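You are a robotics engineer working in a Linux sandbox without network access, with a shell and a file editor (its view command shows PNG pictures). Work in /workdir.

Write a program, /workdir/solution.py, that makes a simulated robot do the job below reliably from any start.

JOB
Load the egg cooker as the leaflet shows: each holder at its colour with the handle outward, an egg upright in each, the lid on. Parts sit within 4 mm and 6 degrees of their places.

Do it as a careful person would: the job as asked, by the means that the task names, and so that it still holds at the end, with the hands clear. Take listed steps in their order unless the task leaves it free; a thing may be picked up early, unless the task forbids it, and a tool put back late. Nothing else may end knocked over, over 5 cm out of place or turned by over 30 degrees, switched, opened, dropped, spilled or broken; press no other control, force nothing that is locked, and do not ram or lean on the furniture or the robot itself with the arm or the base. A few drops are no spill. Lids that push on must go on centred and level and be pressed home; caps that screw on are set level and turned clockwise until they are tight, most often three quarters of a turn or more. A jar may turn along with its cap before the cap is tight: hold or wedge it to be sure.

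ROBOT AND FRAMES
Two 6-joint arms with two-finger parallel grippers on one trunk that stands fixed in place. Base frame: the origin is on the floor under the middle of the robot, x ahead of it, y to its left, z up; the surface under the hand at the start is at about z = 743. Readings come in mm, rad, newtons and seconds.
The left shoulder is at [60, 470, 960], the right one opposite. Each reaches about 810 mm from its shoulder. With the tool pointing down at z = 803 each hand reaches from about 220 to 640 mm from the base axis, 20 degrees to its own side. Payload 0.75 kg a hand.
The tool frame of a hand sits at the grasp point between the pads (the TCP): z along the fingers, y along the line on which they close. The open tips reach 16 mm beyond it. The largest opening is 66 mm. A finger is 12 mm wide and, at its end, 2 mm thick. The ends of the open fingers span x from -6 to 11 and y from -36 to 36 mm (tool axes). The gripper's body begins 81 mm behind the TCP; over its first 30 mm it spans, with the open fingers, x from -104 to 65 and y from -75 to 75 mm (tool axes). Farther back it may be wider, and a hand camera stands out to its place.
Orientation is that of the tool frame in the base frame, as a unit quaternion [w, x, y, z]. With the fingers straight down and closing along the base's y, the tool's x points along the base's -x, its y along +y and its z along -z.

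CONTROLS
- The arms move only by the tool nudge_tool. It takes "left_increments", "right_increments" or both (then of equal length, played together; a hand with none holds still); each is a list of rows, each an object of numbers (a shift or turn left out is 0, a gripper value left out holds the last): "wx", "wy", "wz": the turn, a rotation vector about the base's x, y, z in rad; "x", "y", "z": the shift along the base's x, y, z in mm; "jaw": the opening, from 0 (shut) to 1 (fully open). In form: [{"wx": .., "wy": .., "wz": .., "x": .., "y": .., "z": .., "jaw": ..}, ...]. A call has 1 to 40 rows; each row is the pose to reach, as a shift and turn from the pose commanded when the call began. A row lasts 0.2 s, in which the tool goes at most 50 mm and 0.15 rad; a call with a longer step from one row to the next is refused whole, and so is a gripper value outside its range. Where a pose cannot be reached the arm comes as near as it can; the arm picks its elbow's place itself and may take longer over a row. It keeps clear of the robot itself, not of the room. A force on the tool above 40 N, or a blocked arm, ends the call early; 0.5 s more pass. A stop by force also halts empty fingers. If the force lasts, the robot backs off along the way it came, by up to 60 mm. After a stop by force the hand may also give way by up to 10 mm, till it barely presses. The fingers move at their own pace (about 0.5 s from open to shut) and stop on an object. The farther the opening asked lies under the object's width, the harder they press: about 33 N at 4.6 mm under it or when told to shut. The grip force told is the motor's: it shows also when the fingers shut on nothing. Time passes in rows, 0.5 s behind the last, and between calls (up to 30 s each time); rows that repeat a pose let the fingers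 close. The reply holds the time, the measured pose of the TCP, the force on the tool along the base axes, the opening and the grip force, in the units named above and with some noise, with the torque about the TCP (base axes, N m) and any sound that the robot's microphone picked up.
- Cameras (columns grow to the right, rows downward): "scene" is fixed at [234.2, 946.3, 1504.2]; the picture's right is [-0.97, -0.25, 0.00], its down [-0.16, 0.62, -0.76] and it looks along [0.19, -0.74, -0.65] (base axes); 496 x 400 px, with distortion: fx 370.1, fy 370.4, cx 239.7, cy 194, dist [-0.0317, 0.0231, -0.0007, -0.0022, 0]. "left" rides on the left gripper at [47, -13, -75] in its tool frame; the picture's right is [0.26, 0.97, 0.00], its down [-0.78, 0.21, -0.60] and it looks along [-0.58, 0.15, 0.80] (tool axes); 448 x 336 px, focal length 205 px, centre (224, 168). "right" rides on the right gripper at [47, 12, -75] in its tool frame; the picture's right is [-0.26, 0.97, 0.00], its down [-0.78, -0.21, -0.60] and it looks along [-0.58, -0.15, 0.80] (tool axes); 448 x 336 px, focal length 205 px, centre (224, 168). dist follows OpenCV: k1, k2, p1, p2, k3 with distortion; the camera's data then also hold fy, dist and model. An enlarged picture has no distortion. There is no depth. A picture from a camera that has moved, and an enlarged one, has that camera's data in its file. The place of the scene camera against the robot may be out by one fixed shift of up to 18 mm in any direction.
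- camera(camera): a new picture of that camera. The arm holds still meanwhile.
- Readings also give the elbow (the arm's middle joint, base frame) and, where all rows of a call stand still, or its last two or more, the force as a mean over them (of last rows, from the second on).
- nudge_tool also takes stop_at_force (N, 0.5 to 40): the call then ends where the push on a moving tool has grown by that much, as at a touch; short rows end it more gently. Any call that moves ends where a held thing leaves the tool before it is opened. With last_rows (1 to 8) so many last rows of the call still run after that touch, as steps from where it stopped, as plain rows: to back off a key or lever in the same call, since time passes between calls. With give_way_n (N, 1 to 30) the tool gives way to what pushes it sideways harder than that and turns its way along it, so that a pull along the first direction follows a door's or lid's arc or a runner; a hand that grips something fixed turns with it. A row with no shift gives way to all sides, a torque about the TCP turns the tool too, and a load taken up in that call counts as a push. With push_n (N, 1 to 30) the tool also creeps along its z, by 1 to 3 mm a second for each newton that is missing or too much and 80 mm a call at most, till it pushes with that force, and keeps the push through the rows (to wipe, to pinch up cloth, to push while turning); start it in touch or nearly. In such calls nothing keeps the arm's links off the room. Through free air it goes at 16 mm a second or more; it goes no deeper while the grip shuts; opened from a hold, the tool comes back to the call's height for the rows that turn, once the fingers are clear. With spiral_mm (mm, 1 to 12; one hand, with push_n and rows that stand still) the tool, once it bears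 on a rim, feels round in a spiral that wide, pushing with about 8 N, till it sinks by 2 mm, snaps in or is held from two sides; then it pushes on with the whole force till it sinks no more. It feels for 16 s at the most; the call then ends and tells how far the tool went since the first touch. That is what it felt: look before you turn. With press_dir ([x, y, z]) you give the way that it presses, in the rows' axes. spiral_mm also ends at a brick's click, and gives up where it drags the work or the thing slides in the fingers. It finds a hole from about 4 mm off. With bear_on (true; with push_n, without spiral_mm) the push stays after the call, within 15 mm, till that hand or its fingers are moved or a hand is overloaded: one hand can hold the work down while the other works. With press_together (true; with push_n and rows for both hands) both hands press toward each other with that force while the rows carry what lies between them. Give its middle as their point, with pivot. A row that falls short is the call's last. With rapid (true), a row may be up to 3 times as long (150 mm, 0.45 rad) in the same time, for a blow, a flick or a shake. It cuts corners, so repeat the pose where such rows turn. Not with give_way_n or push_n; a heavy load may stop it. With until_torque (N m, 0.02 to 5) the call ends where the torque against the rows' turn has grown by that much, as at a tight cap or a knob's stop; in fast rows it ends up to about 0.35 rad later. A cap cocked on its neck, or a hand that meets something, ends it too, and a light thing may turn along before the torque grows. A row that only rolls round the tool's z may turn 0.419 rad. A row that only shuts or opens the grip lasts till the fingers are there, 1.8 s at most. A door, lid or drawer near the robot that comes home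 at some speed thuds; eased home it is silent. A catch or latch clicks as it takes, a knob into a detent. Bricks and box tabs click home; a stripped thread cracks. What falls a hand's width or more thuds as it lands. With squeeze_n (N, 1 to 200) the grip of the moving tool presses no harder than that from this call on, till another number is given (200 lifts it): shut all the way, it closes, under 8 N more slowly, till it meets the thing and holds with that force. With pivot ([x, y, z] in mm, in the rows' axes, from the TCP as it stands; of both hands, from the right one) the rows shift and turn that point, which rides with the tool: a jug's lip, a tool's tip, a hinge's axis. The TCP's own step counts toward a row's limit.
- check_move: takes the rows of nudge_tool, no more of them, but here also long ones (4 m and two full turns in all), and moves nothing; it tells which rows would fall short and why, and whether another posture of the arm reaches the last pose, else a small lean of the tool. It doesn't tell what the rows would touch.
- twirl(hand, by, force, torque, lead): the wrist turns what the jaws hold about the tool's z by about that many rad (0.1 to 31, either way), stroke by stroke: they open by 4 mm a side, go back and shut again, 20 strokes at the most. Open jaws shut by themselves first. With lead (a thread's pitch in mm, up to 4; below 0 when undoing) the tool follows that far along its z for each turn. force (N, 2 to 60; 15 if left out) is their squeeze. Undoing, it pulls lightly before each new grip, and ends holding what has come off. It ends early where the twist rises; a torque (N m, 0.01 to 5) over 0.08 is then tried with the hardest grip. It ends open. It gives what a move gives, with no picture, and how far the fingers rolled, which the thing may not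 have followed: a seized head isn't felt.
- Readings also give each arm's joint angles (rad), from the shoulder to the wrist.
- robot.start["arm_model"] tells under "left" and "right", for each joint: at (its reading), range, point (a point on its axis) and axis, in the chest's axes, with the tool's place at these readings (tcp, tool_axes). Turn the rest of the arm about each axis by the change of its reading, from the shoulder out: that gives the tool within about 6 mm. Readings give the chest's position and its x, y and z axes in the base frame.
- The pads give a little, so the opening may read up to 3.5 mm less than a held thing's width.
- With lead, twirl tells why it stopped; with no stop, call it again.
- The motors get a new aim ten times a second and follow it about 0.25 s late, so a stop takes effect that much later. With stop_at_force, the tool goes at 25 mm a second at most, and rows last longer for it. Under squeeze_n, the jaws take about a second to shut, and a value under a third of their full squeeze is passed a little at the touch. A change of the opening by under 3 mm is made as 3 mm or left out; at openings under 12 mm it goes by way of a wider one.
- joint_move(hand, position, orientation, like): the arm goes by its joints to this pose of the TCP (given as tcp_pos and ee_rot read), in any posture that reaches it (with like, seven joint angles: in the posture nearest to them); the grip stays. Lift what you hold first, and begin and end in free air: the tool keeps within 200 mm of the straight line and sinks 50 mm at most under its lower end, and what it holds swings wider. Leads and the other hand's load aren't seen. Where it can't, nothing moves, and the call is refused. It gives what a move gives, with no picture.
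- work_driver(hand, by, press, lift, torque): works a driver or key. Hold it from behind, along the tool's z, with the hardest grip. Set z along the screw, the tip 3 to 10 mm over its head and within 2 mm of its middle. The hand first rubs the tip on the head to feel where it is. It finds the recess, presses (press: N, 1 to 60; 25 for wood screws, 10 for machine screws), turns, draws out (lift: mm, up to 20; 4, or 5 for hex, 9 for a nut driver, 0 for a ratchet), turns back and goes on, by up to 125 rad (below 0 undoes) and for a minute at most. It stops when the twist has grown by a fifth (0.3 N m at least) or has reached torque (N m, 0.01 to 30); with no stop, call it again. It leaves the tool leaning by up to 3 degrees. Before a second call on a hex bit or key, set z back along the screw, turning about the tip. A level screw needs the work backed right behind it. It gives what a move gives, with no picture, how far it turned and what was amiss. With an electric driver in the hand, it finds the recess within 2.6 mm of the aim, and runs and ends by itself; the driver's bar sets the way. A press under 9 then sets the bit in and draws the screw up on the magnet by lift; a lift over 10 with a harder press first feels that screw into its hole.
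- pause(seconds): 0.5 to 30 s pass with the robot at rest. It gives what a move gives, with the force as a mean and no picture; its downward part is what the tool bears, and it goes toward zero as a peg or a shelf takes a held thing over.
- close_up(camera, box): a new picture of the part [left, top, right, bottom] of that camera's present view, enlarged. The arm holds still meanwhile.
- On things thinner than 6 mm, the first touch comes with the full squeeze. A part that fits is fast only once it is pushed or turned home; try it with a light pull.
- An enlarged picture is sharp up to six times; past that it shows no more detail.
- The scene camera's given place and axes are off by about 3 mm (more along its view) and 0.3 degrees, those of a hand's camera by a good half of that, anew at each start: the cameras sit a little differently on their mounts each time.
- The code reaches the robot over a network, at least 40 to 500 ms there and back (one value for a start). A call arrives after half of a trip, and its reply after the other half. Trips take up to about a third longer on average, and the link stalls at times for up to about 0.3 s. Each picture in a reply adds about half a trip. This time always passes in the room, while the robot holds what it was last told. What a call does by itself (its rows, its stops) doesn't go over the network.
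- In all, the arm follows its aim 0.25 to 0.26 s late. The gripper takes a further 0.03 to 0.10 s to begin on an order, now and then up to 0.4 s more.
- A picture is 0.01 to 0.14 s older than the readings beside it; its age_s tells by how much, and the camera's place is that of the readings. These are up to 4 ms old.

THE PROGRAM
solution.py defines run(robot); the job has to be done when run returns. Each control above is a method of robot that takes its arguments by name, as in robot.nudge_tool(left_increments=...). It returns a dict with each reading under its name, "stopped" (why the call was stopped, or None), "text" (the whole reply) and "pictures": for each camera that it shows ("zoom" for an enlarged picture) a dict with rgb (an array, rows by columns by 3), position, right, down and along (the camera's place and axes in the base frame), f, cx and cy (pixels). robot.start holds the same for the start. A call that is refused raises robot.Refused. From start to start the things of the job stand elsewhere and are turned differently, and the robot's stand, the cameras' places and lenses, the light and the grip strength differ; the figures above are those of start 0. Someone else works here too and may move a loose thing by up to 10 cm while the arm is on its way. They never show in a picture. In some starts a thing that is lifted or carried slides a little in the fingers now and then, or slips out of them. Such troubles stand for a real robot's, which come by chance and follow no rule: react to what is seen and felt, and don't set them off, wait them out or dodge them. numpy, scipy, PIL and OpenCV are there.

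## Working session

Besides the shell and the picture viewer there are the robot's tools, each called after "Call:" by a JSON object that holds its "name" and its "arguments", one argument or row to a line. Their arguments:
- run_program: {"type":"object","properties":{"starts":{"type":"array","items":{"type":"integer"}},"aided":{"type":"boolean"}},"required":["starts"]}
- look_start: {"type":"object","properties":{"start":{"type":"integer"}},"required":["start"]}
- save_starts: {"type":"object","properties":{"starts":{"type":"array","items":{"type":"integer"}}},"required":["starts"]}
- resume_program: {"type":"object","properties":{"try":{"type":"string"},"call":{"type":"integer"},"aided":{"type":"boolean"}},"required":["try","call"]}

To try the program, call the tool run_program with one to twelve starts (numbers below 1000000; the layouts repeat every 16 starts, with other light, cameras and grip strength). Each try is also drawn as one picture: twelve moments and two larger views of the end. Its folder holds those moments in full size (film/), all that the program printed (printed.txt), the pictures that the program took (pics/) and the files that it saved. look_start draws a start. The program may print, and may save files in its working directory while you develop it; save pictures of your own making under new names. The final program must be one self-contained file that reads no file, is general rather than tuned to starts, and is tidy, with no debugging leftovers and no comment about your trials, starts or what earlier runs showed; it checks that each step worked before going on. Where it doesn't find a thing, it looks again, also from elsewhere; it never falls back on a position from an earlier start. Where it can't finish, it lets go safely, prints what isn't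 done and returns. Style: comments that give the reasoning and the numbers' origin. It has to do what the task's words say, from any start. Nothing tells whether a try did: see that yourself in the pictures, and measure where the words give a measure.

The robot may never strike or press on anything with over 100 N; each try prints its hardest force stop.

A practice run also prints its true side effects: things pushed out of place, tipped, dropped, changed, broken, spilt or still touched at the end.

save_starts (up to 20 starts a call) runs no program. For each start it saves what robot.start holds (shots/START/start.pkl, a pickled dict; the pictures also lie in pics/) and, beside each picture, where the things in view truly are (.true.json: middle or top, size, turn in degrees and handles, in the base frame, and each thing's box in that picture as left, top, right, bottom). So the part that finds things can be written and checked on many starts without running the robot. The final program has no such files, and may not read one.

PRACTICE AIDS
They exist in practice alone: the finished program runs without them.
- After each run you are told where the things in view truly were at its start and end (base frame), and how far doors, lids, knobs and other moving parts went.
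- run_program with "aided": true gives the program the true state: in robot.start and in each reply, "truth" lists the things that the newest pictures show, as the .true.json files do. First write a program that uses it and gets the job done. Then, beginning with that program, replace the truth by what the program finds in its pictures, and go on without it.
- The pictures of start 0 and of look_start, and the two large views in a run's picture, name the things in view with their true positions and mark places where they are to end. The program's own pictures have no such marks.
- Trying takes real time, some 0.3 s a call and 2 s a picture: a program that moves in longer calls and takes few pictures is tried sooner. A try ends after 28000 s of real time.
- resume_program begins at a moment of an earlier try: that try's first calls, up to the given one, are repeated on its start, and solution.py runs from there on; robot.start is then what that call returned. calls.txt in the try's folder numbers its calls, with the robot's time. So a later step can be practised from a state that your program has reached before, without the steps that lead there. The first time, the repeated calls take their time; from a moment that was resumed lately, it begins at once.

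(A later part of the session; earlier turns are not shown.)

```bash
cd /workdir && cat parts/4_belief.py parts/debug.py; cat dev/t_opt.py dev/mkresume.py build.py
```

```text
# ------------------------------------------------------------------------------ what is where

class Belief:
    """A Kalman filter over the errors of all frames, six numbers to a frame."""

    def __init__(self):
        self.errors = np.zeros(0)
        self.covariance = np.zeros((0, 0))

    def new_slot(self):
        self.errors = np.pad(self.errors, (0, 6))
        self.covariance = np.pad(self.covariance, (0, 6))
        return np.arange(len(self.errors) - 6, len(self.errors))

    def predict(self, camera, frame):
        """The frame's pose as the camera should see it, and its derivatives by the errors."""
        expected = inv(camera.pose) @ frame.pose
        slopes = np.zeros((6, len(self.errors)))
        for index in np.union1d(camera.slots(), frame.slots()):
            self.errors[index] += 1e-5
            slopes[:, index] = untwist(inv(camera.pose @ expected) @ frame.pose) / 1e-5
            self.errors[index] -= 1e-5
        return expected, slopes

    def correct(self, slopes, spread, step, information):
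        """Take in a fit that moved a predicted pose with covariance `spread` by `step`."""
        gain = self.covariance @ slopes.T @ inv(spread)
        self.errors += gain @ step
        self.covariance -= gain @ (spread - inv(inv(spread) + information)) @ gain.T
        self.covariance = (self.covariance + self.covariance.T) / 2


def doubt(level, height, tilt, yaw):
    """Standard deviations of a pose's six numbers, from mm and degrees."""
    return np.array([level, level, height, tilt * DEG, tilt * DEG, yaw * DEG])


class Frame:
    """A pose relative to a parent frame (None for the base), with an error that is estimated."""

    def __init__(self, belief, parent, base, deviation):
        self.belief, self.slot = belief, belief.new_slot()
        self.parent, self.base = parent, base
        self.fade(0, deviation)

    @property
    def local(self):
        return self.base @ twist(self.belief.errors[self.slot])

    @property
    def pose(self):
        return self.parent.pose @ self.local if self.parent else self.local

    def slots(self):
        return np.r_[self.parent.slots(), self.slot] if self.parent else self.slot

    def attach(self, parent, pose):
        """From now on the frame rides on `parent`, starting from `pose` in the base frame."""
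        self.parent, self.base = parent, inv(parent.pose) @ pose
        self.fade(0, np.zeros(6))

    def loosen(self, deviation, axes=None):
        """Add doubt, along and about its own axes or those of another pose in the base frame."""
        axes = np.eye(4) if axes is None else inv(self.pose) @ axes
        turn, lever = axes[:3, :3], np.cross(axes[:3, 3], axes[:3, :3].T).T
        factor = np.block([[turn, lever], [0 * turn, turn]]) * deviation
        self.belief.covariance[np.ix_(self.slot, self.slot)] += factor @ factor.T

    def fade(self, kept, deviation):
        """Forget the error's estimate but for the share `kept`."""
        self.belief.errors[self.slot] *= kept
        self.belief.covariance[self.slot] *= kept
        self.belief.covariance[:, self.slot] *= kept
        self.loosen(np.sqrt(1 - kept ** 2) * deviation)


class Thing(Frame):
    def __init__(self, shape, parent, pose):
        super().__init__(parent.belief, parent, inv(parent.pose) @ pose, np.zeros(6))
        self.shape = shape
        self.votes = Counter()  # a holder's colour as the pictures have shown it
        self.tries = 0          # how often the robot has set about moving it

    @property
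    def colour(self):
        return max(self.votes, key=self.votes.get, default=None)

    @property
    def in_cooker(self):
        return isinstance(self.parent, Thing)

    @property
    def middle(self):
        return moved(self.pose, self.shape.corners).mean(0)

    def surroundings(self, margin):
        """The corners of a box round the thing."""
        corners = moved(self.pose, self.shape.corners)
        return corners + margin * np.sign(corners - self.middle)

    def __str__(self):
        return f"{self.colour} holder" if self.colour else NAMES[self.shape]


WORK_AREA = (190, -720, 950, 860)   # x and y from and to: what the arms reach, and a little more
FIT_NOISE = doubt(0.2, 0.3, 0.15, 0.1)  # what the models' own errors leave open in one picture
# How far a thing may slide, in the tool's axes: mainly along the pads and round the closing line.
SLIDE = np.array([3, 0.2, 3, 1.5 * DEG, 6 * DEG, 1 * DEG])
# Shares of samples that lie on an edge.  A true fit has 0.6 even in a poor picture, but a wide
# search finds as much in clutter.  Beyond a clean fit there is no need to search on.
GOOD_FIT, SURE_FIT, CLEAN_FIT = 0.55, 0.7, 0.88


def handle_colour(view, pose, blockers):
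    handle = KNOB + lattice((-3, 3), (-2, 2), (-6, 0, 6))
    ring = circle(0, 0, RING, 23, 12)[:, :3]
    return colour_name(*(view.colour(moved(pose, points), blockers) for points in (handle, ring)))


class World:
    """The things found so far, and the means to find and follow them in pictures."""

    def __init__(self):
        self.belief = Belief()
        self.table = Frame(self.belief, None, shift(z=743), doubt(0, 10, 0, 0))
        self.things = []
        self.vacated = {}   # shape: the place from which such a thing has last gone

    def all(self, shape):
        return [thing for thing in self.things if thing.shape is shape]

    @property
    def height(self):
        return self.table.pose[2, 3]

    def forget(self, thing):
        debug_say("forget", thing, thing.pose[:3, 3])  # DEBUG
        self.things.remove(thing)
        self.vacated[thing.shape] = np.r_[thing.middle[:2], self.height]

    def blockers(self, view, but=None):
        back = inv(view.camera.pose)
        return [(thing.shape, back @ thing.pose) for thing in self.things if thing is not but]

    def share_in_view(self, view, thing):
        pose = inv(view.camera.pose) @ thing.pose
        return (len(view.visible(thing.shape, pose, self.blockers(view, thing)))
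                / len(thing.shape.seen_from(inv(pose)[:3, 3])))

    def match(self, view, thing, seek=True):
        """Fit the thing to a picture.  Returns the fit's merit (0 if the thing is not there, 1 for
        a clean fit just where expected), the pose, and the arguments for correcting the belief."""
        expected, slopes = self.belief.predict(view.camera, thing)
        spread = slopes @ self.belief.covariance @ slopes.T + np.diag(FIT_NOISE ** 2)
        # Distance comes from apparent size, which blur and bevels falsify by about 0.15 mm a side.
        sight = inv(expected)[:3, 3] * 0.15 / thing.shape.radius
        spread[:3, :3] += np.outer(sight, sight)
        blockers, fits = self.blockers(view, thing), []
        restarts = view.seek(thing.shape, expected, spread, blockers) if seek else ()
        for start in itertools.chain([expected], restarts):
            pose, information, quality, hits = view.fit(thing.shape, start, expected, spread, blockers)
            step = untwist(inv(expected) @ pose)
            surprise = step @ inv(spread) @ step    # 6 is usual for six numbers
            merit = quality ** 2 * np.exp(-surprise / 25)
            fits.append((merit * hits ** 0.5, merit, quality, hits, surprise, pose, step, information))
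            if len(fits) > 1 and quality > CLEAN_FIT:
                break
        _, merit, quality, hits, surprise, pose, step, information = max(fits, key=lambda fit: fit[0])
        debug_fit(view, thing, pose, blockers, quality, hits, step, surprise)  # DEBUG
        needed = SURE_FIT if len(fits) > 4 and thing.shape is COOKER else GOOD_FIT
        good = quality >= needed and hits >= 20 and surprise < 40
        return good * merit, pose, (slopes, spread, step, information)

    def observe(self, view, thing, nudged=False, seek=True):
        """Correct all estimates by a picture of the thing; False if it is not where expected.

        With `nudged` it may have been pushed or have slid a little, if that fits clearly better.
        """
        merit, pose, correction = self.match(view, thing, seek)
        if nudged and merit < 0.6:
            before = self.belief.covariance.copy()
            if thing.parent is self.table and tilt_of(thing.pose) < 5 * DEG:
                thing.loosen(doubt(6, 0, 0, 6))
            elif thing.parent is self.table or thing.in_cooker:
                thing.loosen(doubt(4, 4, 5, 5), shift(*thing.middle))
            else:
                thing.loosen(SLIDE, thing.parent.pose @ shift(*TIP))
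            loose = self.match(view, thing)
            if merit < 0.6 * loose[0]:
                merit, pose, correction = loose
            else:
                self.belief.covariance = before
        if merit:
            self.belief.correct(*correction)
        if merit and thing.shape is HOLDER and not thing.tries:     # later the hand shades it
            name = handle_colour(view, pose, self.blockers(view, thing))
            thing.votes.update({name: view.focal / pose[2, 3]} if name else {})
        return merit > 0

    def candidates(self, view, shape, rest, area):
        """Places and turns on the table at which the picture resembles the shape, best first."""
        back, skin = inv(view.camera.pose), moved(rest, shape.skin)
        radius = norm(skin[:, :2], axis=1).max()
        period = shape.period if rest is shape.rests[0] else 2 * np.pi
        step = 4 if radius < 60 else 6
        yaws = np.arange(0, period or 1e-3, 1.5 * step / radius)
        if shape in (LEAFLET, COOKER):      # their print faces the robot, more or less
            yaws = yaws[np.sin(yaws) < (-0.6 if shape is LEAFLET else 0)]
        side = 24 * step    # within a patch this wide the shape shows the same edges
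        offsets = lattice(*[np.arange(0, side, step) - side / 2] * 2, [0])
        found = []
        for x, y in lattice(np.arange(area[0], area[2], side), np.arange(area[1], area[3], side)):
            middle = np.array([x + side / 2, y + side / 2, self.height])
            places = middle + offsets
            usable = view.is_free(moved(back, places + (0, 0, min(skin[:, 2].max(), 30))))
            for thing in self.things:
                if {thing.shape, shape} != {EGG, BOARD}:
                    local = moved(inv(thing.pose), places + (0, 0, 10))
                    usable &= ((local < thing.shape.low) | (local > thing.shape.high)).any(1)
            if not usable.any():
                continue
            places, slides = places[usable], np.float32(offsets[usable] @ back[:3, :3].T)
            for yaw in yaws:
                pose = back @ flat(*middle, yaw) @ rest
                edges = shape.seen_from(inv(pose)[:3, 3], 1 + len(shape.edges) // 100)
                points = np.repeat(slides[:, None], len(edges), 1)
                points += np.float32(moved(pose, edges[:, :3]))
                blur = 0.55 * step * view.focal / max(pose[2, 3], 100)
                scores = view.agreement(pose, edges, points, blur)
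                found += [(scores[k], *places[k], yaw)
                          for k in np.argsort(-scores)[:2 if period else 60]]
        chosen = []
        for _, x, y, z, yaw in sorted(found, reverse=True)[:3000]:
            if all(np.hypot(x - a, y - b) > 2.5 * step
                   or abs(wrapped(yaw - c, period or 1)) * radius > 5 * step for a, b, c in chosen):
                chosen.append((x, y, yaw))
                yield back @ flat(x, y, z, yaw) @ rest

    def discover(self, view, shape, wanted, area):
        """Add up to `wanted` things of this shape that are on the table and not yet known.

        Toppled ones are looked for as well once such a thing has gone from where it was.
        """
        fits, blockers = [], self.blockers(view)
        for rest in shape.rests[:None if shape in self.vacated else 1]:
            deviation = doubt(8, 4, 0.3, 8) if rest is shape.rests[0] else doubt(7, 7, 6, 6)
            spread = np.diag(deviation ** 2)
            for pose in itertools.islice(self.candidates(view, shape, rest, area), 8 + 8 * wanted):
                start = next(view.seek(shape, pose, spread / 6, blockers), pose)
                pose, _, quality, hits = view.fit(shape, start, pose, spread, blockers)
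                fits.append((quality ** 2 * hits, pose, spread, rest))
        for _, pose, spread, rest in sorted(fits, key=lambda fit: -fit[0]):
            # Those taken meanwhile may hide parts of this one, so it is judged anew.
            pose, _, quality, hits = view.fit(shape, pose, pose, spread / 9, self.blockers(view))
            needed = 0.3 * len(shape.seen_from(inv(pose)[:3, 3]))
            debug_cand(view, shape, pose, quality, hits, needed)  # DEBUG
            if hits >= needed and quality >= (SURE_FIT if hits < 150 else GOOD_FIT):
                wanted -= self.admit(view, shape, rest, pose)
            if not wanted:
                break

    def admit(self, view, shape, rest, pose):
        """Make a thing of a fit if its colour is right and its place is free."""
        blockers, height = self.blockers(view), self.height
        found, upright = view.camera.pose @ pose @ inv(rest), rest is shape.rests[0]
        deviation = doubt(30, 0.3, 0.1, 10) if upright else doubt(30, 2, 4, 10)
        taken = [None] + [thing.colour for thing in self.things]
        if shape is HOLDER and handle_colour(view, pose, blockers) in taken:
            return False
        if shape is EGG:
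            shell = view.colour(moved(pose, lattice((-8, 0, 8), (-8, 0, 8), (26, 38))), blockers)
            if shell is None or shell[0] < 80 or shell[0] < 1.15 * shell[2]:   # brown and lit
                return False
            if any((np.abs((inv(board.pose) @ found)[:2, 3]) < BOARD.high[:2]).all()
                   for board in self.all(BOARD)):
                height += EGG_IN_BOARD if upright else 2 * EGG_IN_BOARD
                if EGG in self.vacated:     # after a fall it may lean in its hole
                    deviation = doubt(30, 2, 12, 10)
        eye = view.camera.pose[:3, 3]   # slide it along the line of sight onto what it stands on
        place = eye + (found[:3, 3] - eye) * (height - eye[2]) / (found[2, 3] - eye[2])
        standing = flat(*place, yaw_of(found)) @ rest
        others = [thing for thing in self.things if {thing.shape, shape} != {EGG, BOARD}]
        middle = moved(standing, shape.corners).mean(0)
        if (clearance(moved(standing, shape.skin)[None], others)[0] < -4
                or any(norm(thing.middle - middle) < 30 for thing in others)):
            return False
        thing = Thing(shape, self.table, standing)
        thing.loosen(deviation, shift(*middle))
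        if not self.observe(view, thing, seek=False):
            return False
        self.things.append(thing)
        debug_say("found", thing, thing.middle, round(tilt_of(thing.pose) / DEG))  # DEBUG
        return True


def clearance(points, things, limit=25.0):
    """For each set of points, its least distance from the things' solids, up to `limit`."""
    flat_points = points.reshape(-1, 3)
    x, y, z = columns = np.ascontiguousarray(flat_points.T, np.float32)
    lowest, highest = columns.min(1), columns.max(1)
    nearest = np.full(len(flat_points), limit, np.float32)
    for shape, pose in [(thing.shape, thing.pose) for thing in things] + [(PEDESTAL, np.eye(4))]:
        corners = moved(pose, shape.corners)
        low, high = corners.min(0) - limit, corners.max(0) + limit
        if (low < highest).all() and (high > lowest).all():
            near = np.flatnonzero((z < high[2]) & (x > low[0]) & (x < high[0])
                                  & (y > low[1]) & (y < high[1]))
            nearest[near] = np.minimum(nearest[near],
                                       shape.distance(moved(inv(pose), flat_points[near])))
    return nearest.reshape(points.shape[:-1]).min(-1)


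import pickle, time, os
np.set_printoptions(precision=1, suppress=True, linewidth=170)
DBG = dict(n=0, draw=True, cand=False, send=False, fit=True, dir='.')
def overlay(view, items, scale=2):
    im = np.clip(255 * (np.clip(view.image, 0, 255) / 255) ** 0.7, 0, 255).astype(np.uint8)[:, :, ::-1].copy()
    im[view.free == 0] = im[view.free == 0] // 2 + np.uint8([50, 0, 0])
    im = cv2.resize(im, None, fx=scale, fy=scale, interpolation=cv2.INTER_CUBIC)
    for shape, pose, blockers in items:
        edges = view.visible(shape, pose, blockers)
        if len(edges) < 2: continue
        t, n, f = view.nearest_edges(pose, edges, 3)
        px = view.pixels(moved(pose, edges[:, :3]))
        ok = f & (np.abs(((t - px) * n).sum(1)) < 1.2)
        for p, k in zip(px, ok):
            cv2.circle(im, tuple(int(a) for a in np.round(((p + .5) * scale - .5) * 16)), 18 if scale > 1 else 12, (0, 255, 0) if k else (0, 0, 255), -1, cv2.LINE_AA, 4)
    return im
def debug_fit(view, thing, pose, blockers, quality, hits, step, surprise):
    import sys
    f = sys._getframe(3)
    main = f.f_code.co_name != 'take_in'
    if not main and not DBG.get('all'): return
    DBG['n'] += 1
    if DBG['fit']:
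        log(f"   fit#{DBG['n']} {view.camera.name} {thing}: q={quality:.2f} hits={hits} step={step[:3]} {step[3:] / DEG} s={surprise:.0f}")
    if thing.shape is EGG and DBG.get('eggs') and view.image.shape[1] < 600:
        pickle.dump(dict(image=cv2.imencode('.png', np.uint8(view.image.round()))[1], free=cv2.imencode('.png', view.free)[1], focal=view.focal, centre=view.centre, cam=view.camera.pose, name=view.camera.name, pose=pose,
                         prior=thing.pose, held=type(thing.parent.parent).__name__ == 'Arm', blockers=[(NAMES[s], p) for s, p in blockers]), open(f"egg{DBG['n']:03d}.pkl", 'wb'))
    if DBG['draw']:
        im = overlay(view, [(thing.shape, pose, blockers)], 2 if view.image.shape[1] < 600 else 1)
        if view.image.shape[1] >= 600:
            c = view.pixels(moved(pose, thing.shape.corners)); lo = np.maximum(c.min(0) - 40, 0).astype(int); hi = (c.max(0) + 40).astype(int)
            im = im[lo[1]:max(hi[1], lo[1] + 5), lo[0]:max(hi[0], lo[0] + 5)]
        if im.size: cv2.imwrite(f"{DBG['dir']}/fit{DBG['n']:03d}.jpg", im, [cv2.IMWRITE_JPEG_QUALITY, 85])
def debug_plan(self, thing, taking, leaving, costs, places, target, arm, grasp):
    P = grasp['pose']
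    debug_say("plan", thing, "take", taking.min(1), "leave", leaving[0].min(1), "->", self.arms[arm].side, round(costs.min(), 1), places[target].pose[:2, 3] if target else "goal",
              "lean/roll", np.arcsin(P[2, :2]) / DEG, "w", grasp['width'], "tips", moved(P, TIP)[0], len(places))
def debug_cand(view, shape, pose, quality, hits, needed):
    if DBG['cand']:
        w = view.camera.pose @ pose
        print(f"      cand {NAMES[shape]} {w[:3, 3]} yaw {yaw_of(w) / DEG:.0f} q={quality:.2f} hits={hits}/{needed:.0f}")
def debug_settle(arm, tool, miss):
    if DBG.get('settle'): print(f"      settle {miss.max():.1f} dq={1000 * (arm.inverse(tool) - arm.joints)}")
def debug_truth(arm, thing):
    if 'truth' not in arm.robot.start: return ''
    c = moved(thing.pose, thing.shape.corners).mean(0)
    t = arm.robot.camera(camera=arm.side).get('truth') or []
    t = [x for x in t if NAMES[thing.shape].split()[-1] == x['name'].split()[-1] and norm(np.array(x['centre']) - c) < 35]
    return f"est {c} tilt {tilt_of(thing.pose) / DEG:.1f} truth " + str([(x['centre'], x['tilt'], x['yaw']) for x in t])
def debug_end(job):
    robot = job.lookout.scene.robot
    if 'truth' not in robot.start: return
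    truth = robot.camera(camera='scene')['truth']
    rows = []
    for shape, colour in dict.fromkeys(itertools.chain(*STAGES)):
        if not job.loaded(shape, colour): continue
        cell = job.cells.get(colour)
        local = {GUARD: (0, 0, 47), GRID: (0, 0, 68), LID: (0, 0, 120)}.get(shape) or (cell[0], cell[1] * (44 if shape is HOLDER else 39), 99 if shape is HOLDER else 76)
        want = moved(job.cooker.pose, np.array([local], float))[0]
        c = [x for x in truth if x['name'].split()[-1] == NAMES[shape].split()[-1] and norm(np.array(x['centre']) - want) < 30]
        if c: rows.append((shape, np.array(c[0]['centre']) - want, c[0]['tilt']))
    if not rows: return
    off = np.median([r[1] for r in rows], 0)
    print('END offset', off, *[f"{NAMES[s].split()[-1]}:" + ','.join(f"{norm(e - off):.1f}/{t}" for k, e, t in rows if k is s) for s in (GUARD, GRID, HOLDER, EGG, LID)])
def debug_save(job):
    keep = [(o, o.robot) for o in [job.lookout.scene] + job.arms + [a.camera for a in job.arms]]
    reps = [a.reply for a in job.arms]
    names = {id(v): k for k, v in globals().items() if isinstance(v, Shape) or (isinstance(v, type) and v.__module__ == Job.__module__)}
    def enc(o, memo):
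        if isinstance(o, Shape): return ('shape', names[id(o)])
        if id(type(o)) in names:
            if id(o) not in memo:
                memo[id(o)] = None
                memo[id(o)] = (names[id(type(o))], {k: enc(v, memo) for k, v in o.__dict__.items() if k not in ('robot', 'reply')})
            return ('ref', id(o))
        if isinstance(o, (list, tuple)): return (type(o).__name__, [enc(x, memo) for x in o])
        if isinstance(o, Counter): return ('val', o)
        if isinstance(o, dict): return ('dict', [(enc(k, memo), enc(v, memo)) for k, v in o.items()])
        return ('val', o)
    memo = {}
    DBG['saved'] = DBG.get('saved', -1) + 1
    pickle.dump((enc(job, memo), memo), open(f"job{DBG['saved']:02d}.pkl", 'wb'))
    log('saved', DBG['saved'], 't =', max(r['time'] for r in reps))
def debug_skip(job, stage):
    later = STAGES[STAGES.index(stage) + 1:]
    return any(job.loaded(*s) for l in later for s in l if s not in stage)
def debug_load(path, robot=None):
    root, memo = pickle.load(open(path, 'rb')) if isinstance(path, str) else pickle.loads(path)
    objs = {k: object.__new__(globals()[v[0]]) for k, v in memo.items()}
    def dec(e):
        k, v = e
        return (globals()[v] if k == 'shape' else objs[v] if k == 'ref' else [dec(x) for x in v] if k == 'list' else tuple(dec(x) for x in v) if k == 'tuple'
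                else {dec(a): dec(b) for a, b in v} if k == 'dict' else v)
    for k, (n, d) in memo.items():
        objs[k].__dict__.update({a: dec(b) for a, b in d.items()}); objs[k].robot = robot
    job = dec(root)
    if robot:
        for a in job.arms: a.read(robot.start)
    return job
def log(*a):
    if DBG.get('screen'): print(*a)
    else:
        with open('log.txt', 'a') as f: print(*a, file=f)
def debug_say(*a):
    log(f"[{DBG.get('t', 0):.0f}]", *a)
def debug_send(arm, commands, opening, options):
    r = arm.reply; DBG['t'] = r['time']
    odd = [l for l in r['text'].split('\n') if 'reach' in l or 'stopped' in l or 'sound' in l or 'heard' in l]
    if DBG['send'] or odd:
        log(f"      send {arm.side} t={r['time']} rows={len(commands)} tcp={arm.tool.pose[:3, 3]} F={r[arm.side + '_wrist_force']} w={arm.opening} g={r[arm.side + '_finger_force']}", odd or '')


DBG.update(settle=False, eggs=False)
"""mkresume.py run_folder n [body.py] -> solution.py that resumes from jobNN.pkl"""
import os,sys,re,subprocess,zlib,base64
d,n=sys.argv[1],int(sys.argv[2])
t=float(re.findall(rf'saved {n} t = ([\d.]+)',open(d+('/log.txt' if os.path.exists(d+'/log.txt') else '/printed.txt')).read())[-1])
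lines=open(d+'/calls.txt').read().split('\n')
for l in lines:
    m=re.findall(r'([\d.]+) s',l)
    if m and abs(float(m[0])-t)<2.5: print(l[:110])
blob=base64.b64encode(zlib.compress(open(f'{d}/job{n:02d}.pkl','rb').read())).decode()
body=open(sys.argv[3]).read() if len(sys.argv)>3 else 'def body(job):\n    job.load()\n'
open('/tmp/res.py','w').write(f'''
import zlib,base64
{body}
def run(robot):
    job=debug_load(zlib.decompress(base64.b64decode("{blob}")),robot)
    try: body(job)
    except (Trouble,RuntimeError) as e: print("Not done:",e)
    job.finish()
''')
subprocess.run(['python3','/workdir/build.py','/workdir/dev/t_opt.py','/tmp/res.py'])
"""python3 build.py [final | extra.py ...]  -> solution.py ; also writes dev/lib.py"""
import sys,glob,re
parts=sorted(glob.glob('/workdir/parts/[0-9]*.py'))
src=''.join(open(p).read() for p in parts)
dbg=open('/workdir/parts/debug.py').read()
open('/workdir/dev/lib.py','w').write(src+'\n'+dbg)
if sys.argv[1:]==['final']:
    out=''.join(l for l in src.splitlines(True) if not l.rstrip().endswith('# DEBUG')).rstrip()+'\n'
elif sys.argv[1:]==['lib']: sys.exit()
else:
    out=src+'\n'+dbg+''.join(open(p).read() for p in sys.argv[1:])
compile(out,'solution.py','exec')
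open('/workdir/solution.py','w').write(out)
print(len(out.splitlines()),'lines')
```

```bash
cd /workdir && ls runs | tail -12; for s in 3 15 0 5 14 10 9 11; do echo "== $s"; grep -E "plan|at grasp|closed" runs/029_start$s/log.txt | head -24 | cut -c1-170; done
```

```text
027_start5
027_start6
027_start9
028_start5
029_start0
029_start10
029_start11
029_start14
029_start15
029_start3
029_start5
029_start9
== 3
[164] plan element guard take [ 0. inf] leave [ 0. inf] -> left 0.1 goal lean/roll [-12.   0.] w 4.0 tips [ 0.  0. 20.] 1
[180] at grasp [ 0.1  0.4 -0.8 -0.   0.2  0.2]
[183] closed 3.5 [ 0.5  1.1 -0.1 -0.2  0.3  0.4] 
[275] plan holder grid take [ 0. inf] leave [ 0. inf] -> left 0.1 goal lean/roll [-12.   0.] w 4.0 tips [ 0.  0. 36.] 1
[291] at grasp [ 1.   0.3  0.3 -0.1  0.2  0. ]
[293] closed 3.3 [ 1.5 -0.1  0.4 -0.   0.3 -0.1] 
[378] plan black holder take [inf  0.] leave [7.9 8.6] -> right 11.5 [290.  30.] lean/roll [-0.  0.] w 12.0 tips [ 0. 29. 95.] 61
[411] at grasp [-0.1 -0.5 -0.4  0.1  0.2 -0.2]
[414] closed 10.9 [ 0.8 -0.8  0.6  0.1  0.4 -0.2] 
[454] plan black holder take [0. 0.] leave [7.6 8.6] -> left 8.7 goal lean/roll [60.  0.] w 12.0 tips [ 3.5 29.  97. ] 1
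[480] at grasp [-0.8  0.2  0.1  0.  -0.3  0.1]
[482] closed 10.9 [-0.7  0.4  0.1  0.  -0.3  0.1] 
[709] plan white holder take [inf 0.2] leave [ 3. inf] -> right 6.3 [290. 165.] lean/roll [24.  0.] w 12.0 tips [-1.6 29.  95.3] 9
[742] at grasp [ 0.7 -0.2 -1.3 -0.1  0.3 -0.2]
[745] closed 11.0 [ 0.5 -0.3 -0.8 -0.1  0.4 -0.2] 
[783] plan white holder take [0.  0.2] leave [ 3. inf] -> left 3.5 goal lean/roll [-36.   0.] w 12.0 tips [ 2.4 29.  95.8] 1
[816] at grasp [-0.3  0.3  0.2 -0.   0.2  0.2]
[819] closed 10.9 [ 0.7 -0.7  0.6  0.1  0.4  0.1] 
[848] plan blue holder take [inf  0.] leave [1.1 inf] -> right 4.3 [290. 165.] lean/roll [-30.   0.] w 12.0 tips [ 2.  29.  95.5] 4
[876] at grasp [ 0.5  0.8 -0.3  0.1  0.3 -0.2]
[879] closed 10.9 [ 0.7  1.1  0.3  0.1  0.3 -0.1] 
[910] plan blue holder take [0.  0.3] leave [1.1 inf] -> left 1.3 goal lean/roll [-24.   0.] w 12.0 tips [ 1.6 29.  95.3] 1
[936] at grasp [ 0.7  0.5 -0.2 -0.2  0.1  0.1]
[939] closed 10.9 [ 0.7  0.6 -0.2 -0.2  0.  -0.1] 
== 15
[841] plan element guard take [ 0. inf] leave [ 0. inf] -> left 0.1 goal lean/roll [-12.   0.] w 4.0 tips [ 0.  0. 20.] 1
[851] at grasp [-0.4 -0.6 -0.9  0.3  0.1  0.5]
[853] closed 3.6 [-0.  -0.5 -0.3  0.3  0.3  0.3] 
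[932] plan holder grid take [1.5 inf] leave [0.1 inf] -> left 3.1 goal lean/roll [-12.   0.] w 44.0 tips [ 0.   0.8 36.1] 1
[942] at grasp [ 0.1  0.7 -0.2 -0.1  0.4  0.1]
[945] closed 43.3 [ 0.2  0.8 -1.6 -0.2  0.7  0.1] 
[1005] plan black holder take [inf  0.] leave [8.4 inf] -> right 12.7 [305. 120.] lean/roll [-18.   0.] w 12.0 tips [ 1.2 29.  95.2] 61
[1030] at grasp [ 0.7  0.9 -0.1 -0.2  0.2 -0.1]
[1033] closed 10.9 [ 1.2  1.1 -0.2 -0.2  0.3  0.1] 
[1058] plan black holder take [0. 0.] leave [8.4 inf] -> left 10.0 goal lean/roll [-54.   0.] w 18.0 tips [ 0.  32.2 96.6] 1
[1084] at grasp [ 0.7 -0.7 -0.4 -0.1  0.3 -0.1]
[1086] closed 16.8 [ 1.  -0.2 -0.8 -0.1  0.4  0.1] 
[1123] plan white holder take [inf 5.2] leave [3.1 inf] -> right 15.3 [305. 120.] lean/roll [-48.   0.] w 12.0 tips [ 3.  28.7 98.3] 61
[1152] at grasp [-0.2 -0.3 -0.2  0.1  0.1 -0.3]
[1154] closed 10.9 [-1.4  0.3 -1.9 -0.1  0.2 -0.7] 
[1177] plan white holder take [0. 0.] leave [3.1 inf] -> left 5.1 goal lean/roll [-36.   0.] w 18.0 tips [ 0.  31.4 95.8] 1
[1204] at grasp [ 1.  -0.1 -0.5 -0.2  0.  -0.2]
[1206] closed 16.8 [ 1.8 -0.1 -0.5 -0.2  0.2 -0.2] 
[1243] plan blue holder take [1.3 0. ] leave [1.8 inf] -> right 5.4 [305. 120.] lean/roll [12.  0.] w 12.0 tips [ 0.8 29.  95.1] 61
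[1267] at grasp [ 0.7 -0.5 -0.2 -0.   0.2 -0. ]
[1269] closed 10.9 [ 1.2 -0.1 -0.8 -0.1  0.4 -0. ] 
[1308] plan blue holder take [0. 0.] leave [1.8 inf] -> left 2.8 goal lean/roll [-24.   0.] w 18.0 tips [ 0.  30.6 95.3] 1
[1335] at grasp [-0.5 -0.6  0.6 -0.  -0.1 -0. ]
[1337] closed 16.8 [ 0.2 -1.   0.4  0.1  0.1  0. ] 
== 0
[249] plan element guard take [ 0. inf] leave [ 0. inf] -> left 0.0 goal lean/roll [-0.  0.] w 4.0 tips [ 0.  0. 20.] 1
[257] at grasp [ 0.4  0.1 -0.   0.1 -0.1  0.2]
[260] closed 3.5 [ 0.5  1.4  0.4 -0.3  0.   0. ] 
[325] plan holder grid take [ 0. inf] leave [0.  1.7] -> left 0.0 goal lean/roll [-0.  0.] w 4.0 tips [ 0.  0. 36.] 1
[334] at grasp [-0.2 -0.9 -1.5 -0.1  0.   0.2]
[336] closed 3.3 [ 0.1 -0.3  0.1 -0.2  0.1  0.1] 
[392] plan black holder take [inf  0.] leave [4.4 2.9] -> right 7.1 [290. -90.] lean/roll [-0.  0.] w 12.0 tips [ 0. 29. 95.] 61
[417] at grasp [-0.3 -1.1 -0.3  0.2  0.  -0.3]
[419] closed 11.0 [-0.7 -0.1 -0.3 -0.  -0.1 -0.3] 
[447] plan black holder take [0. 0.] leave [4.4 2.7] -> right 4.1 goal lean/roll [66.  0.] w 12.0 tips [-3.7 29.  97.4] 1
[458] at grasp [ 0.6  0.4  0.1  0.1 -0.  -0.3]
[460] closed 11.0 [ 0.5  0.1  0.1  0.2 -0.  -0.4] 
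[503] plan white holder take [inf 3.4] leave [1.3 inf] -> right 8.8 [290. -90.] lean/roll [-48.   0.] w 18.0 tips [ 0.  32.  96.3] 61
[521] at grasp [-0.4 -1.  -0.7  0.1  0.1 -0.1]
[524] closed 16.9 [-0.8 -0.6 -0.7  0.2 -0.  -0.3] 
[546] plan white holder take [0. 0.] leave [1.3 inf] -> left 1.5 goal lean/roll [-24.   0.] w 12.0 tips [ 1.6 29.  95.3] 1
[573] at grasp [ 0.   0.1  0.2  0.2 -0.  -0. ]
[575] closed 11.0 [1.  0.5 1.7 0.2 0.  0.1] 
[604] plan blue holder take [inf  0.] leave [ 0. inf] -> right 2.6 [ 305. -105.] lean/roll [-0.  0.] w 12.0 tips [ 0. 29. 95.] 2
[622] at grasp [ 0.7 -0.3 -1.4  0.1  0.2 -0. ]
[624] closed 11.0 [ 1.2 -0.  -1.4  0.   0.3  0. ] 
[648] plan blue holder take [0. 0.] leave [ 0. inf] -> left 0.1 goal lean/roll [-12.   0.] w 12.0 tips [ 0.8 29.  95.1] 1
[672] at grasp [ 1.1  0.3  0.7  0.   0.2 -0.1]
[674] closed 11.0 [ 2.1  0.4  2.1  0.   0.4 -0. ] 
== 5
[168] plan element guard take [ 0. inf] leave [ 0. inf] -> left 0.0 goal lean/roll [-0.  0.] w 4.0 tips [ 0.  0. 20.] 1
[183] at grasp [ 0.   0.7  1.1 -0.3 -0.1 -0. ]
[185] closed 3.4 [ 0.2  0.8  1.  -0.4  0.  -0.2] 
[259] plan holder grid take [1.7 inf] leave [ 0. inf] -> left 3.4 goal lean/roll [48.  0.] w 4.0 tips [11.  0. 41.] 1
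[284] at grasp [-0.5  0.3  0.2  0.  -0.  -0. ]
[287] closed 3.3 [-1.   0.   0.8  0.   0.1 -0.1] 
[377] plan black holder take [0.  0.1] leave [2.2 inf] -> left 3.3 goal lean/roll [-30.   0.] w 18.0 tips [ 0.  31.  95.5] 1
[392] at grasp [ 0.6  0.3 -0.5  0.1  0.2  0.3]
[395] closed 16.9 [ 1.1  0.5 -0.5  0.   0.4  0.4] 
[422] plan white holder take [inf 1.3] leave [1.2 inf] -> right 6.9 [290.  30.] lean/roll [42.  0.] w 18.0 tips [-0.  26.3 96. ] 61
[452] at grasp [-0.1  0.3  1.  -0.2 -0.1 -0. ]
[454] closed 16.9 [ 5.5 -2.5 -3.2  0.2  0.7 -0. ] 
[457] at grasp [-1.3 -0.5  0.9 -0.2 -0.  -0. ]
[460] closed 16.9 [ 2.9 -1.4 -3.6  0.1  0.   0.3] 
[464] at grasp [ 1.2 -0.3 -0.7  0.2  0.1 -0. ]
[466] closed 16.9 [ 0.9 -0.  -0.6 -0.   0.   0. ] 
[498] plan white holder take [0. 0.] leave [1.2 inf] -> left 1.8 goal lean/roll [-30.   0.] w 12.0 tips [ 2.  29.  95.5] 1
[525] at grasp [ 0.1 -0.5  0.5  0.1  0.1  0.1]
[527] closed 10.9 [-0.1 -0.2 -0.   0.1  0.1  0. ] 
[560] plan blue holder take [2.2 0. ] leave [0.1 inf] -> right 2.7 [290.  30.] lean/roll [-0.  0.] w 12.0 tips [ 0. 29. 95.] 2
[581] at grasp [ 0.9  0.2  1.1  0.1  0.  -0. ]
[583] closed 10.9 [ 0.4  0.6  1.1 -0.  -0.1 -0. ] 
[614] plan blue holder take [0. 0.] leave [0.1 inf] -> left 0.2 goal lean/roll [-18.   0.] w 12.0 tips [ 1.2 29.  95.2] 1
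[638] at grasp [0.8 0.4 0.7 0.  0.1 0.1]
== 14
[260] plan element guard take [ 0. inf] leave [0.2 inf] -> left 0.4 goal lean/roll [-24.   0.] w 4.0 tips [ 0.  0. 20.] 1
[275] at grasp [ 0.4  0.3 -0.2  0.1  0.1  0.1]
[277] closed 3.5 [ 0.8  0.1 -0.2  0.1  0.2  0.1] 
[347] plan holder grid take [2.1 inf] leave [ 0.2 15.7] -> left 4.1 goal lean/roll [-42.   0.] w 44.0 tips [ 0.   2.7 37. ] 1
[356] at grasp [ 1.  -0.4 -0.2  0.   0.3 -0.3]
[359] closed 43.5 [ 0.  -0.3 -0.5  0.   0.1 -0.2] 
[423] plan holder grid take [0.2 inf] leave [ 0.2 15.7] -> left 0.4 goal lean/roll [24.  0.] w 4.0 tips [ 0.  0. 36.] 1
[436] at grasp [-0.9  0.3 -0.6 -0.1 -0.2  0.2]
[438] closed 3.5 [-2.1 -0.1  1.1  0.1 -0.1  0.2] 
[477] plan black holder take [inf  0.] leave [inf 9.1] -> right 10.8 goal lean/roll [-54.   0.] w 18.0 tips [ 0.  32.2 96.6] 1
[496] at grasp [ 0.8  0.2 -0.1  0.2  0.3 -0.2]
[498] closed 17.0 [ 0.9  0.3 -0.1  0.1  0.3 -0.2] 
[523] plan white holder take [inf  0.] leave [3.2 inf] -> right 7.1 [305.   0.] lean/roll [-0.  0.] w 12.0 tips [ 0. 29. 95.] 61
[539] at grasp [-0.5  0.   0.9  0.  -0.2 -0. ]
[541] closed 11.1 [ 1.1  0.  -0.2 -0.2  0.  -0.1] 
[562] plan white holder take [0. 0.] leave [3.2 inf] -> left 4.6 goal lean/roll [66.  0.] w 12.0 tips [ 3.7 29.  97.4] 1
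[585] at grasp [ 0.  -0.2 -0.6  0.3  0.   0.3]
[587] closed 11.1 [-0.7  0.1 -0.4  0.1 -0.1  0.4] 
[616] plan blue holder take [inf  0.] leave [2.5 inf] -> right 6.1 [305.   0.] lean/roll [-0.  0.] w 12.0 tips [ 0. 29. 95.] 61
[637] at grasp [ 0.4  0.4 -0.2 -0.1  0.1 -0.1]
[639] closed 11.1 [-0.   0.1 -0.2  0.   0.  -0.1] 
[670] plan blue holder take [0. 0.] leave [2.5 inf] -> left 3.6 goal lean/roll [-30.   0.] w 18.0 tips [ 0.  31.  95.5] 1
[694] at grasp [ 0.3 -0.7  0.1 -0.1  0.3  0.2]
[696] closed 17.0 [ 1.4 -0.6  2.  -0.3  0.3  0.1] 
== 10
[190] plan element guard take [ 0. inf] leave [0.2 inf] -> left 0.4 goal lean/roll [-24.   0.] w 4.0 tips [ 0.  0. 20.] 1
[212] at grasp [ 1.   0.1  1.1 -0.   0.3  0.3]
[215] closed 3.5 [1.3 0.1 1.7 0.1 0.5 0.3] 
[306] plan holder grid take [1.9 inf] leave [0.2 inf] -> left 3.8 goal lean/roll [-36.   0.] w 44.0 tips [ 0.   2.4 36.8] 1
[320] at grasp [ 1.   0.1 -0.4  0.1  0.2 -0.2]
[322] closed 43.4 [ 2.1  0.2  0.6  0.1  0.2 -0.2] 
[395] plan holder grid take [0.2 inf] leave [0.2 inf] -> left 0.4 goal lean/roll [-24.   0.] w 4.0 tips [ 0.  0. 36.] 1
[413] at grasp [ 0.3 -0.4 -1.2  0.2  0.2  0.2]
[415] closed 3.5 [ 0.3  1.  -2.6 -0.1  0.3  0.3] 
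[474] plan black holder take [1.9 0. ] leave [5.7 3.3] -> right 7.3 [275. -15.] lean/roll [-0.  0.] w 12.0 tips [ 0. 29. 95.] 61
[507] at grasp [ 0.2  0.7  0.3 -0.3  0.  -0.2]
[510] closed 10.8 [-1.1 -0.   0.8 -0.1 -0.3 -0.1] 
[542] plan black holder take [0. 0.] leave [5.7 3.4] -> right 5.0 goal lean/roll [66.  0.] w 12.0 tips [-3.7 29.  97.4] 1
[554] at grasp [-0.8  0.1 -0.4  0.1 -0.3 -0.1]
[556] closed 10.8 [-1.  -0.2 -0.4  0.1 -0.4 -0.2] 
[590] plan white holder take [inf 1.2] leave [2.7 inf] -> right 8.5 [290.  45.] lean/roll [-36.   0.] w 18.0 tips [ 0.  31.4 95.8] 61
[612] at grasp [-0.  -0.1  0.3 -0.1 -0.2  0. ]
[615] closed 17.1 [ 4.5 -0.2  3.6 -0.3  0.1 -0.4] 
[619] at grasp [-0.4  0.9 -0.8 -0.2  0.2  0.1]
[622] closed 17.1 [-1.   1.7 -0.7 -0.5 -0.1 -0.1] 
[669] plan white holder take [0. 0.] leave [2.7 inf] -> left 3.7 goal lean/roll [-30.   0.] w 18.0 tips [ 0.  31.  95.5] 1
[695] at grasp [-0.6 -0.5  0.5  0.1 -0.1 -0.2]
[698] closed 17.1 [ 0.2 -0.9  0.5  0.2  0.2 -0.2] 
[729] plan blue holder take [0.9 0. ] leave [1.9 inf] -> right 5.4 [290.  45.] lean/roll [-0.  0.] w 12.0 tips [ 0. 29. 95.] 4
== 9
[160] plan element guard take [ 0. inf] leave [ 0. inf] -> left 0.0 goal lean/roll [-0.  0.] w 4.0 tips [ 0.  0. 20.] 1
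[264] plan element guard take [ 0. inf] leave [ 0. inf] -> left 0.0 goal lean/roll [-0.  0.] w 4.0 tips [ 0.  0. 20.] 1
[278] at grasp [ 0.5  0.5 -0.  -0.1  0.2  0.4]
[280] closed 3.5 [ 0.1  0.  -0.   0.1  0.1  0.3] 
[362] plan holder grid take [ 0. inf] leave [ 0. inf] -> left 0.0 goal lean/roll [-0.  0.] w 4.0 tips [ 0.  0. 36.] 1
[376] at grasp [ 0.1  0.2 -1.2 -0.1  0.1 -0.1]
[378] closed 3.4 [ 0.1  0.2 -1.2 -0.1  0.1 -0. ] 
[481] plan black holder take [0. 0.] leave [ 0. inf] -> left 0.1 goal lean/roll [-12.   0.] w 12.0 tips [ 0.8 29.  95.1] 1
[505] at grasp [ 0.6  0.4  0.3 -0.1  0.  -0.1]
[508] closed 11.1 [ 0.6  1.2  0.3 -0.3  0.  -0.1] 
[540] plan white holder take [1.3 inf] leave [ 0. inf] -> left 5.1 [305. -45.] lean/roll [42.  0.] w 18.0 tips [ 0.  31.7 96. ] 61
[558] at grasp [-0.4  0.6 -0.6 -0.1 -0.3 -0. ]
[560] closed 16.9 [-1.7  0.7  0.4 -0.2 -0.4  0. ] 
[600] plan white holder take [0. 0.] leave [ 0. inf] -> left 0.0 goal lean/roll [-0.  0.] w 12.0 tips [-0. 29. 95.] 1
[612] at grasp [ 0.2 -0.6 -1.2  0.1 -0.   0.1]
[614] closed 10.9 [ 0.8 -0.6 -0.6  0.1  0.2  0.1] 
[651] plan blue holder take [inf 0.1] leave [ 0. inf] -> right 2.7 [305. -45.] lean/roll [18.  0.] w 12.0 tips [-1.2 29.  95.2] 2
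[674] at grasp [-0.4  0.6 -1.3 -0.2  0.   0.1]
[676] closed 11.1 [-0.1  1.2 -1.3 -0.3  0.1  0.1] 
[705] plan blue holder take [0. 0.] leave [ 0. inf] -> left 0.0 goal lean/roll [-0.  0.] w 12.0 tips [ 0. 29. 95.] 1
[730] at grasp [ 0.  -0.1 -0.4  0.1  0.1  0.1]
[733] closed 11.1 [ 0.2 -0.9 -0.4  0.3  0.2  0. ] 
[804] plan green holder take [0.3 0.8] leave [0.  3.5] -> left 0.6 goal lean/roll [-30.   0.] w 12.0 tips [-2.  29.  95.5] 1
[824] at grasp [-0.3  0.7 -0.4 -0.2  0.  -0.1]
== 11
[150] plan element guard take [ 0. inf] leave [0.1 inf] -> left 0.2 goal lean/roll [-18.   0.] w 4.0 tips [ 0.  0. 20.] 1
[163] at grasp [ 0.4 -0.2 -0.4  0.1  0.  -0.1]
[165] closed 3.6 [ 1.   0.5 -0.4 -0.1  0.2 -0.1] 
[245] plan holder grid take [0.2 inf] leave [0.1 inf] -> left 0.4 goal lean/roll [24.  0.] w 4.0 tips [ 0.  0. 36.] 1
[349] plan holder grid take [1.9 inf] leave [0.1 inf] -> left 6.5 [320. 240.] lean/roll [-54.   0.] w 4.0 tips [-11.   0.  41.] 31
[360] at grasp [-1.1 -0.8 -1.1  0.3 -0.1 -0.2]
[362] closed 3.4 [-2.5 -1.5 -1.5  0.3  0.1 -0.2] 
[390] plan holder grid take [0.  1.9] leave [0.1 inf] -> left 0.2 goal lean/roll [-18.   0.] w 4.0 tips [ 0.  0. 36.] 1
[398] at grasp [-0.8  0.1  1.  -0.2  0.   0. ]
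[400] closed 3.4 [-0.2 -0.4  1.1 -0.1  0.2  0.1] 
[474] plan black holder take [0.4 0. ] leave [6.2 inf] -> right 10.2 [290. -60.] lean/roll [-0.  0.] w 12.0 tips [ 0. 29. 95.] 61
[501] at grasp [ 0.1 -0.4  0.1 -0.   0.   0.2]
[503] closed 11.1 [-0.  -0.7  1.8  0.1 -0.   0.2] 
[528] plan black holder take [0. 0.] leave [6.2 inf] -> left 7.7 goal lean/roll [48.  0.] w 18.0 tips [ 0.  32.  96.3] 1
[552] at grasp [-0.5 -0.9 -0.2  0.1 -0.2  0.3]
[554] closed 17.0 [-0.6 -0.5 -0.1  0.  -0.1  0.2] 
[588] plan white holder take [inf 1.9] leave [2.8 inf] -> right 10.1 [290. -60.] lean/roll [-60.   0.] w 18.0 tips [ 0.  32.5 97. ] 61
[621] at grasp [ 1.1  0.   0.2 -0.   0.2 -0.1]
[623] closed 17.0 [-1.3  0.6 -1.1 -0.1  0.4  0. ] 
[646] plan white holder take [0. 0.] leave [2.8 inf] -> left 3.8 goal lean/roll [-30.   0.] w 18.0 tips [ 0.  31.  95.5] 1
[669] at grasp [-0.6 -0.4 -1.3  0.1  0.3 -0.1]
[671] closed 17.0 [-0.  -0.6 -0.8  0.1  0.5 -0.2] 
[703] plan blue holder take [inf  0.] leave [1.9 inf] -> right 5.4 [320. -90.] lean/roll [-0.  0.] w 12.0 tips [ 0. 29. 95.] 7
[727] at grasp [ 0.4  0.2  0.3 -0.1  0.1 -0. ]
```

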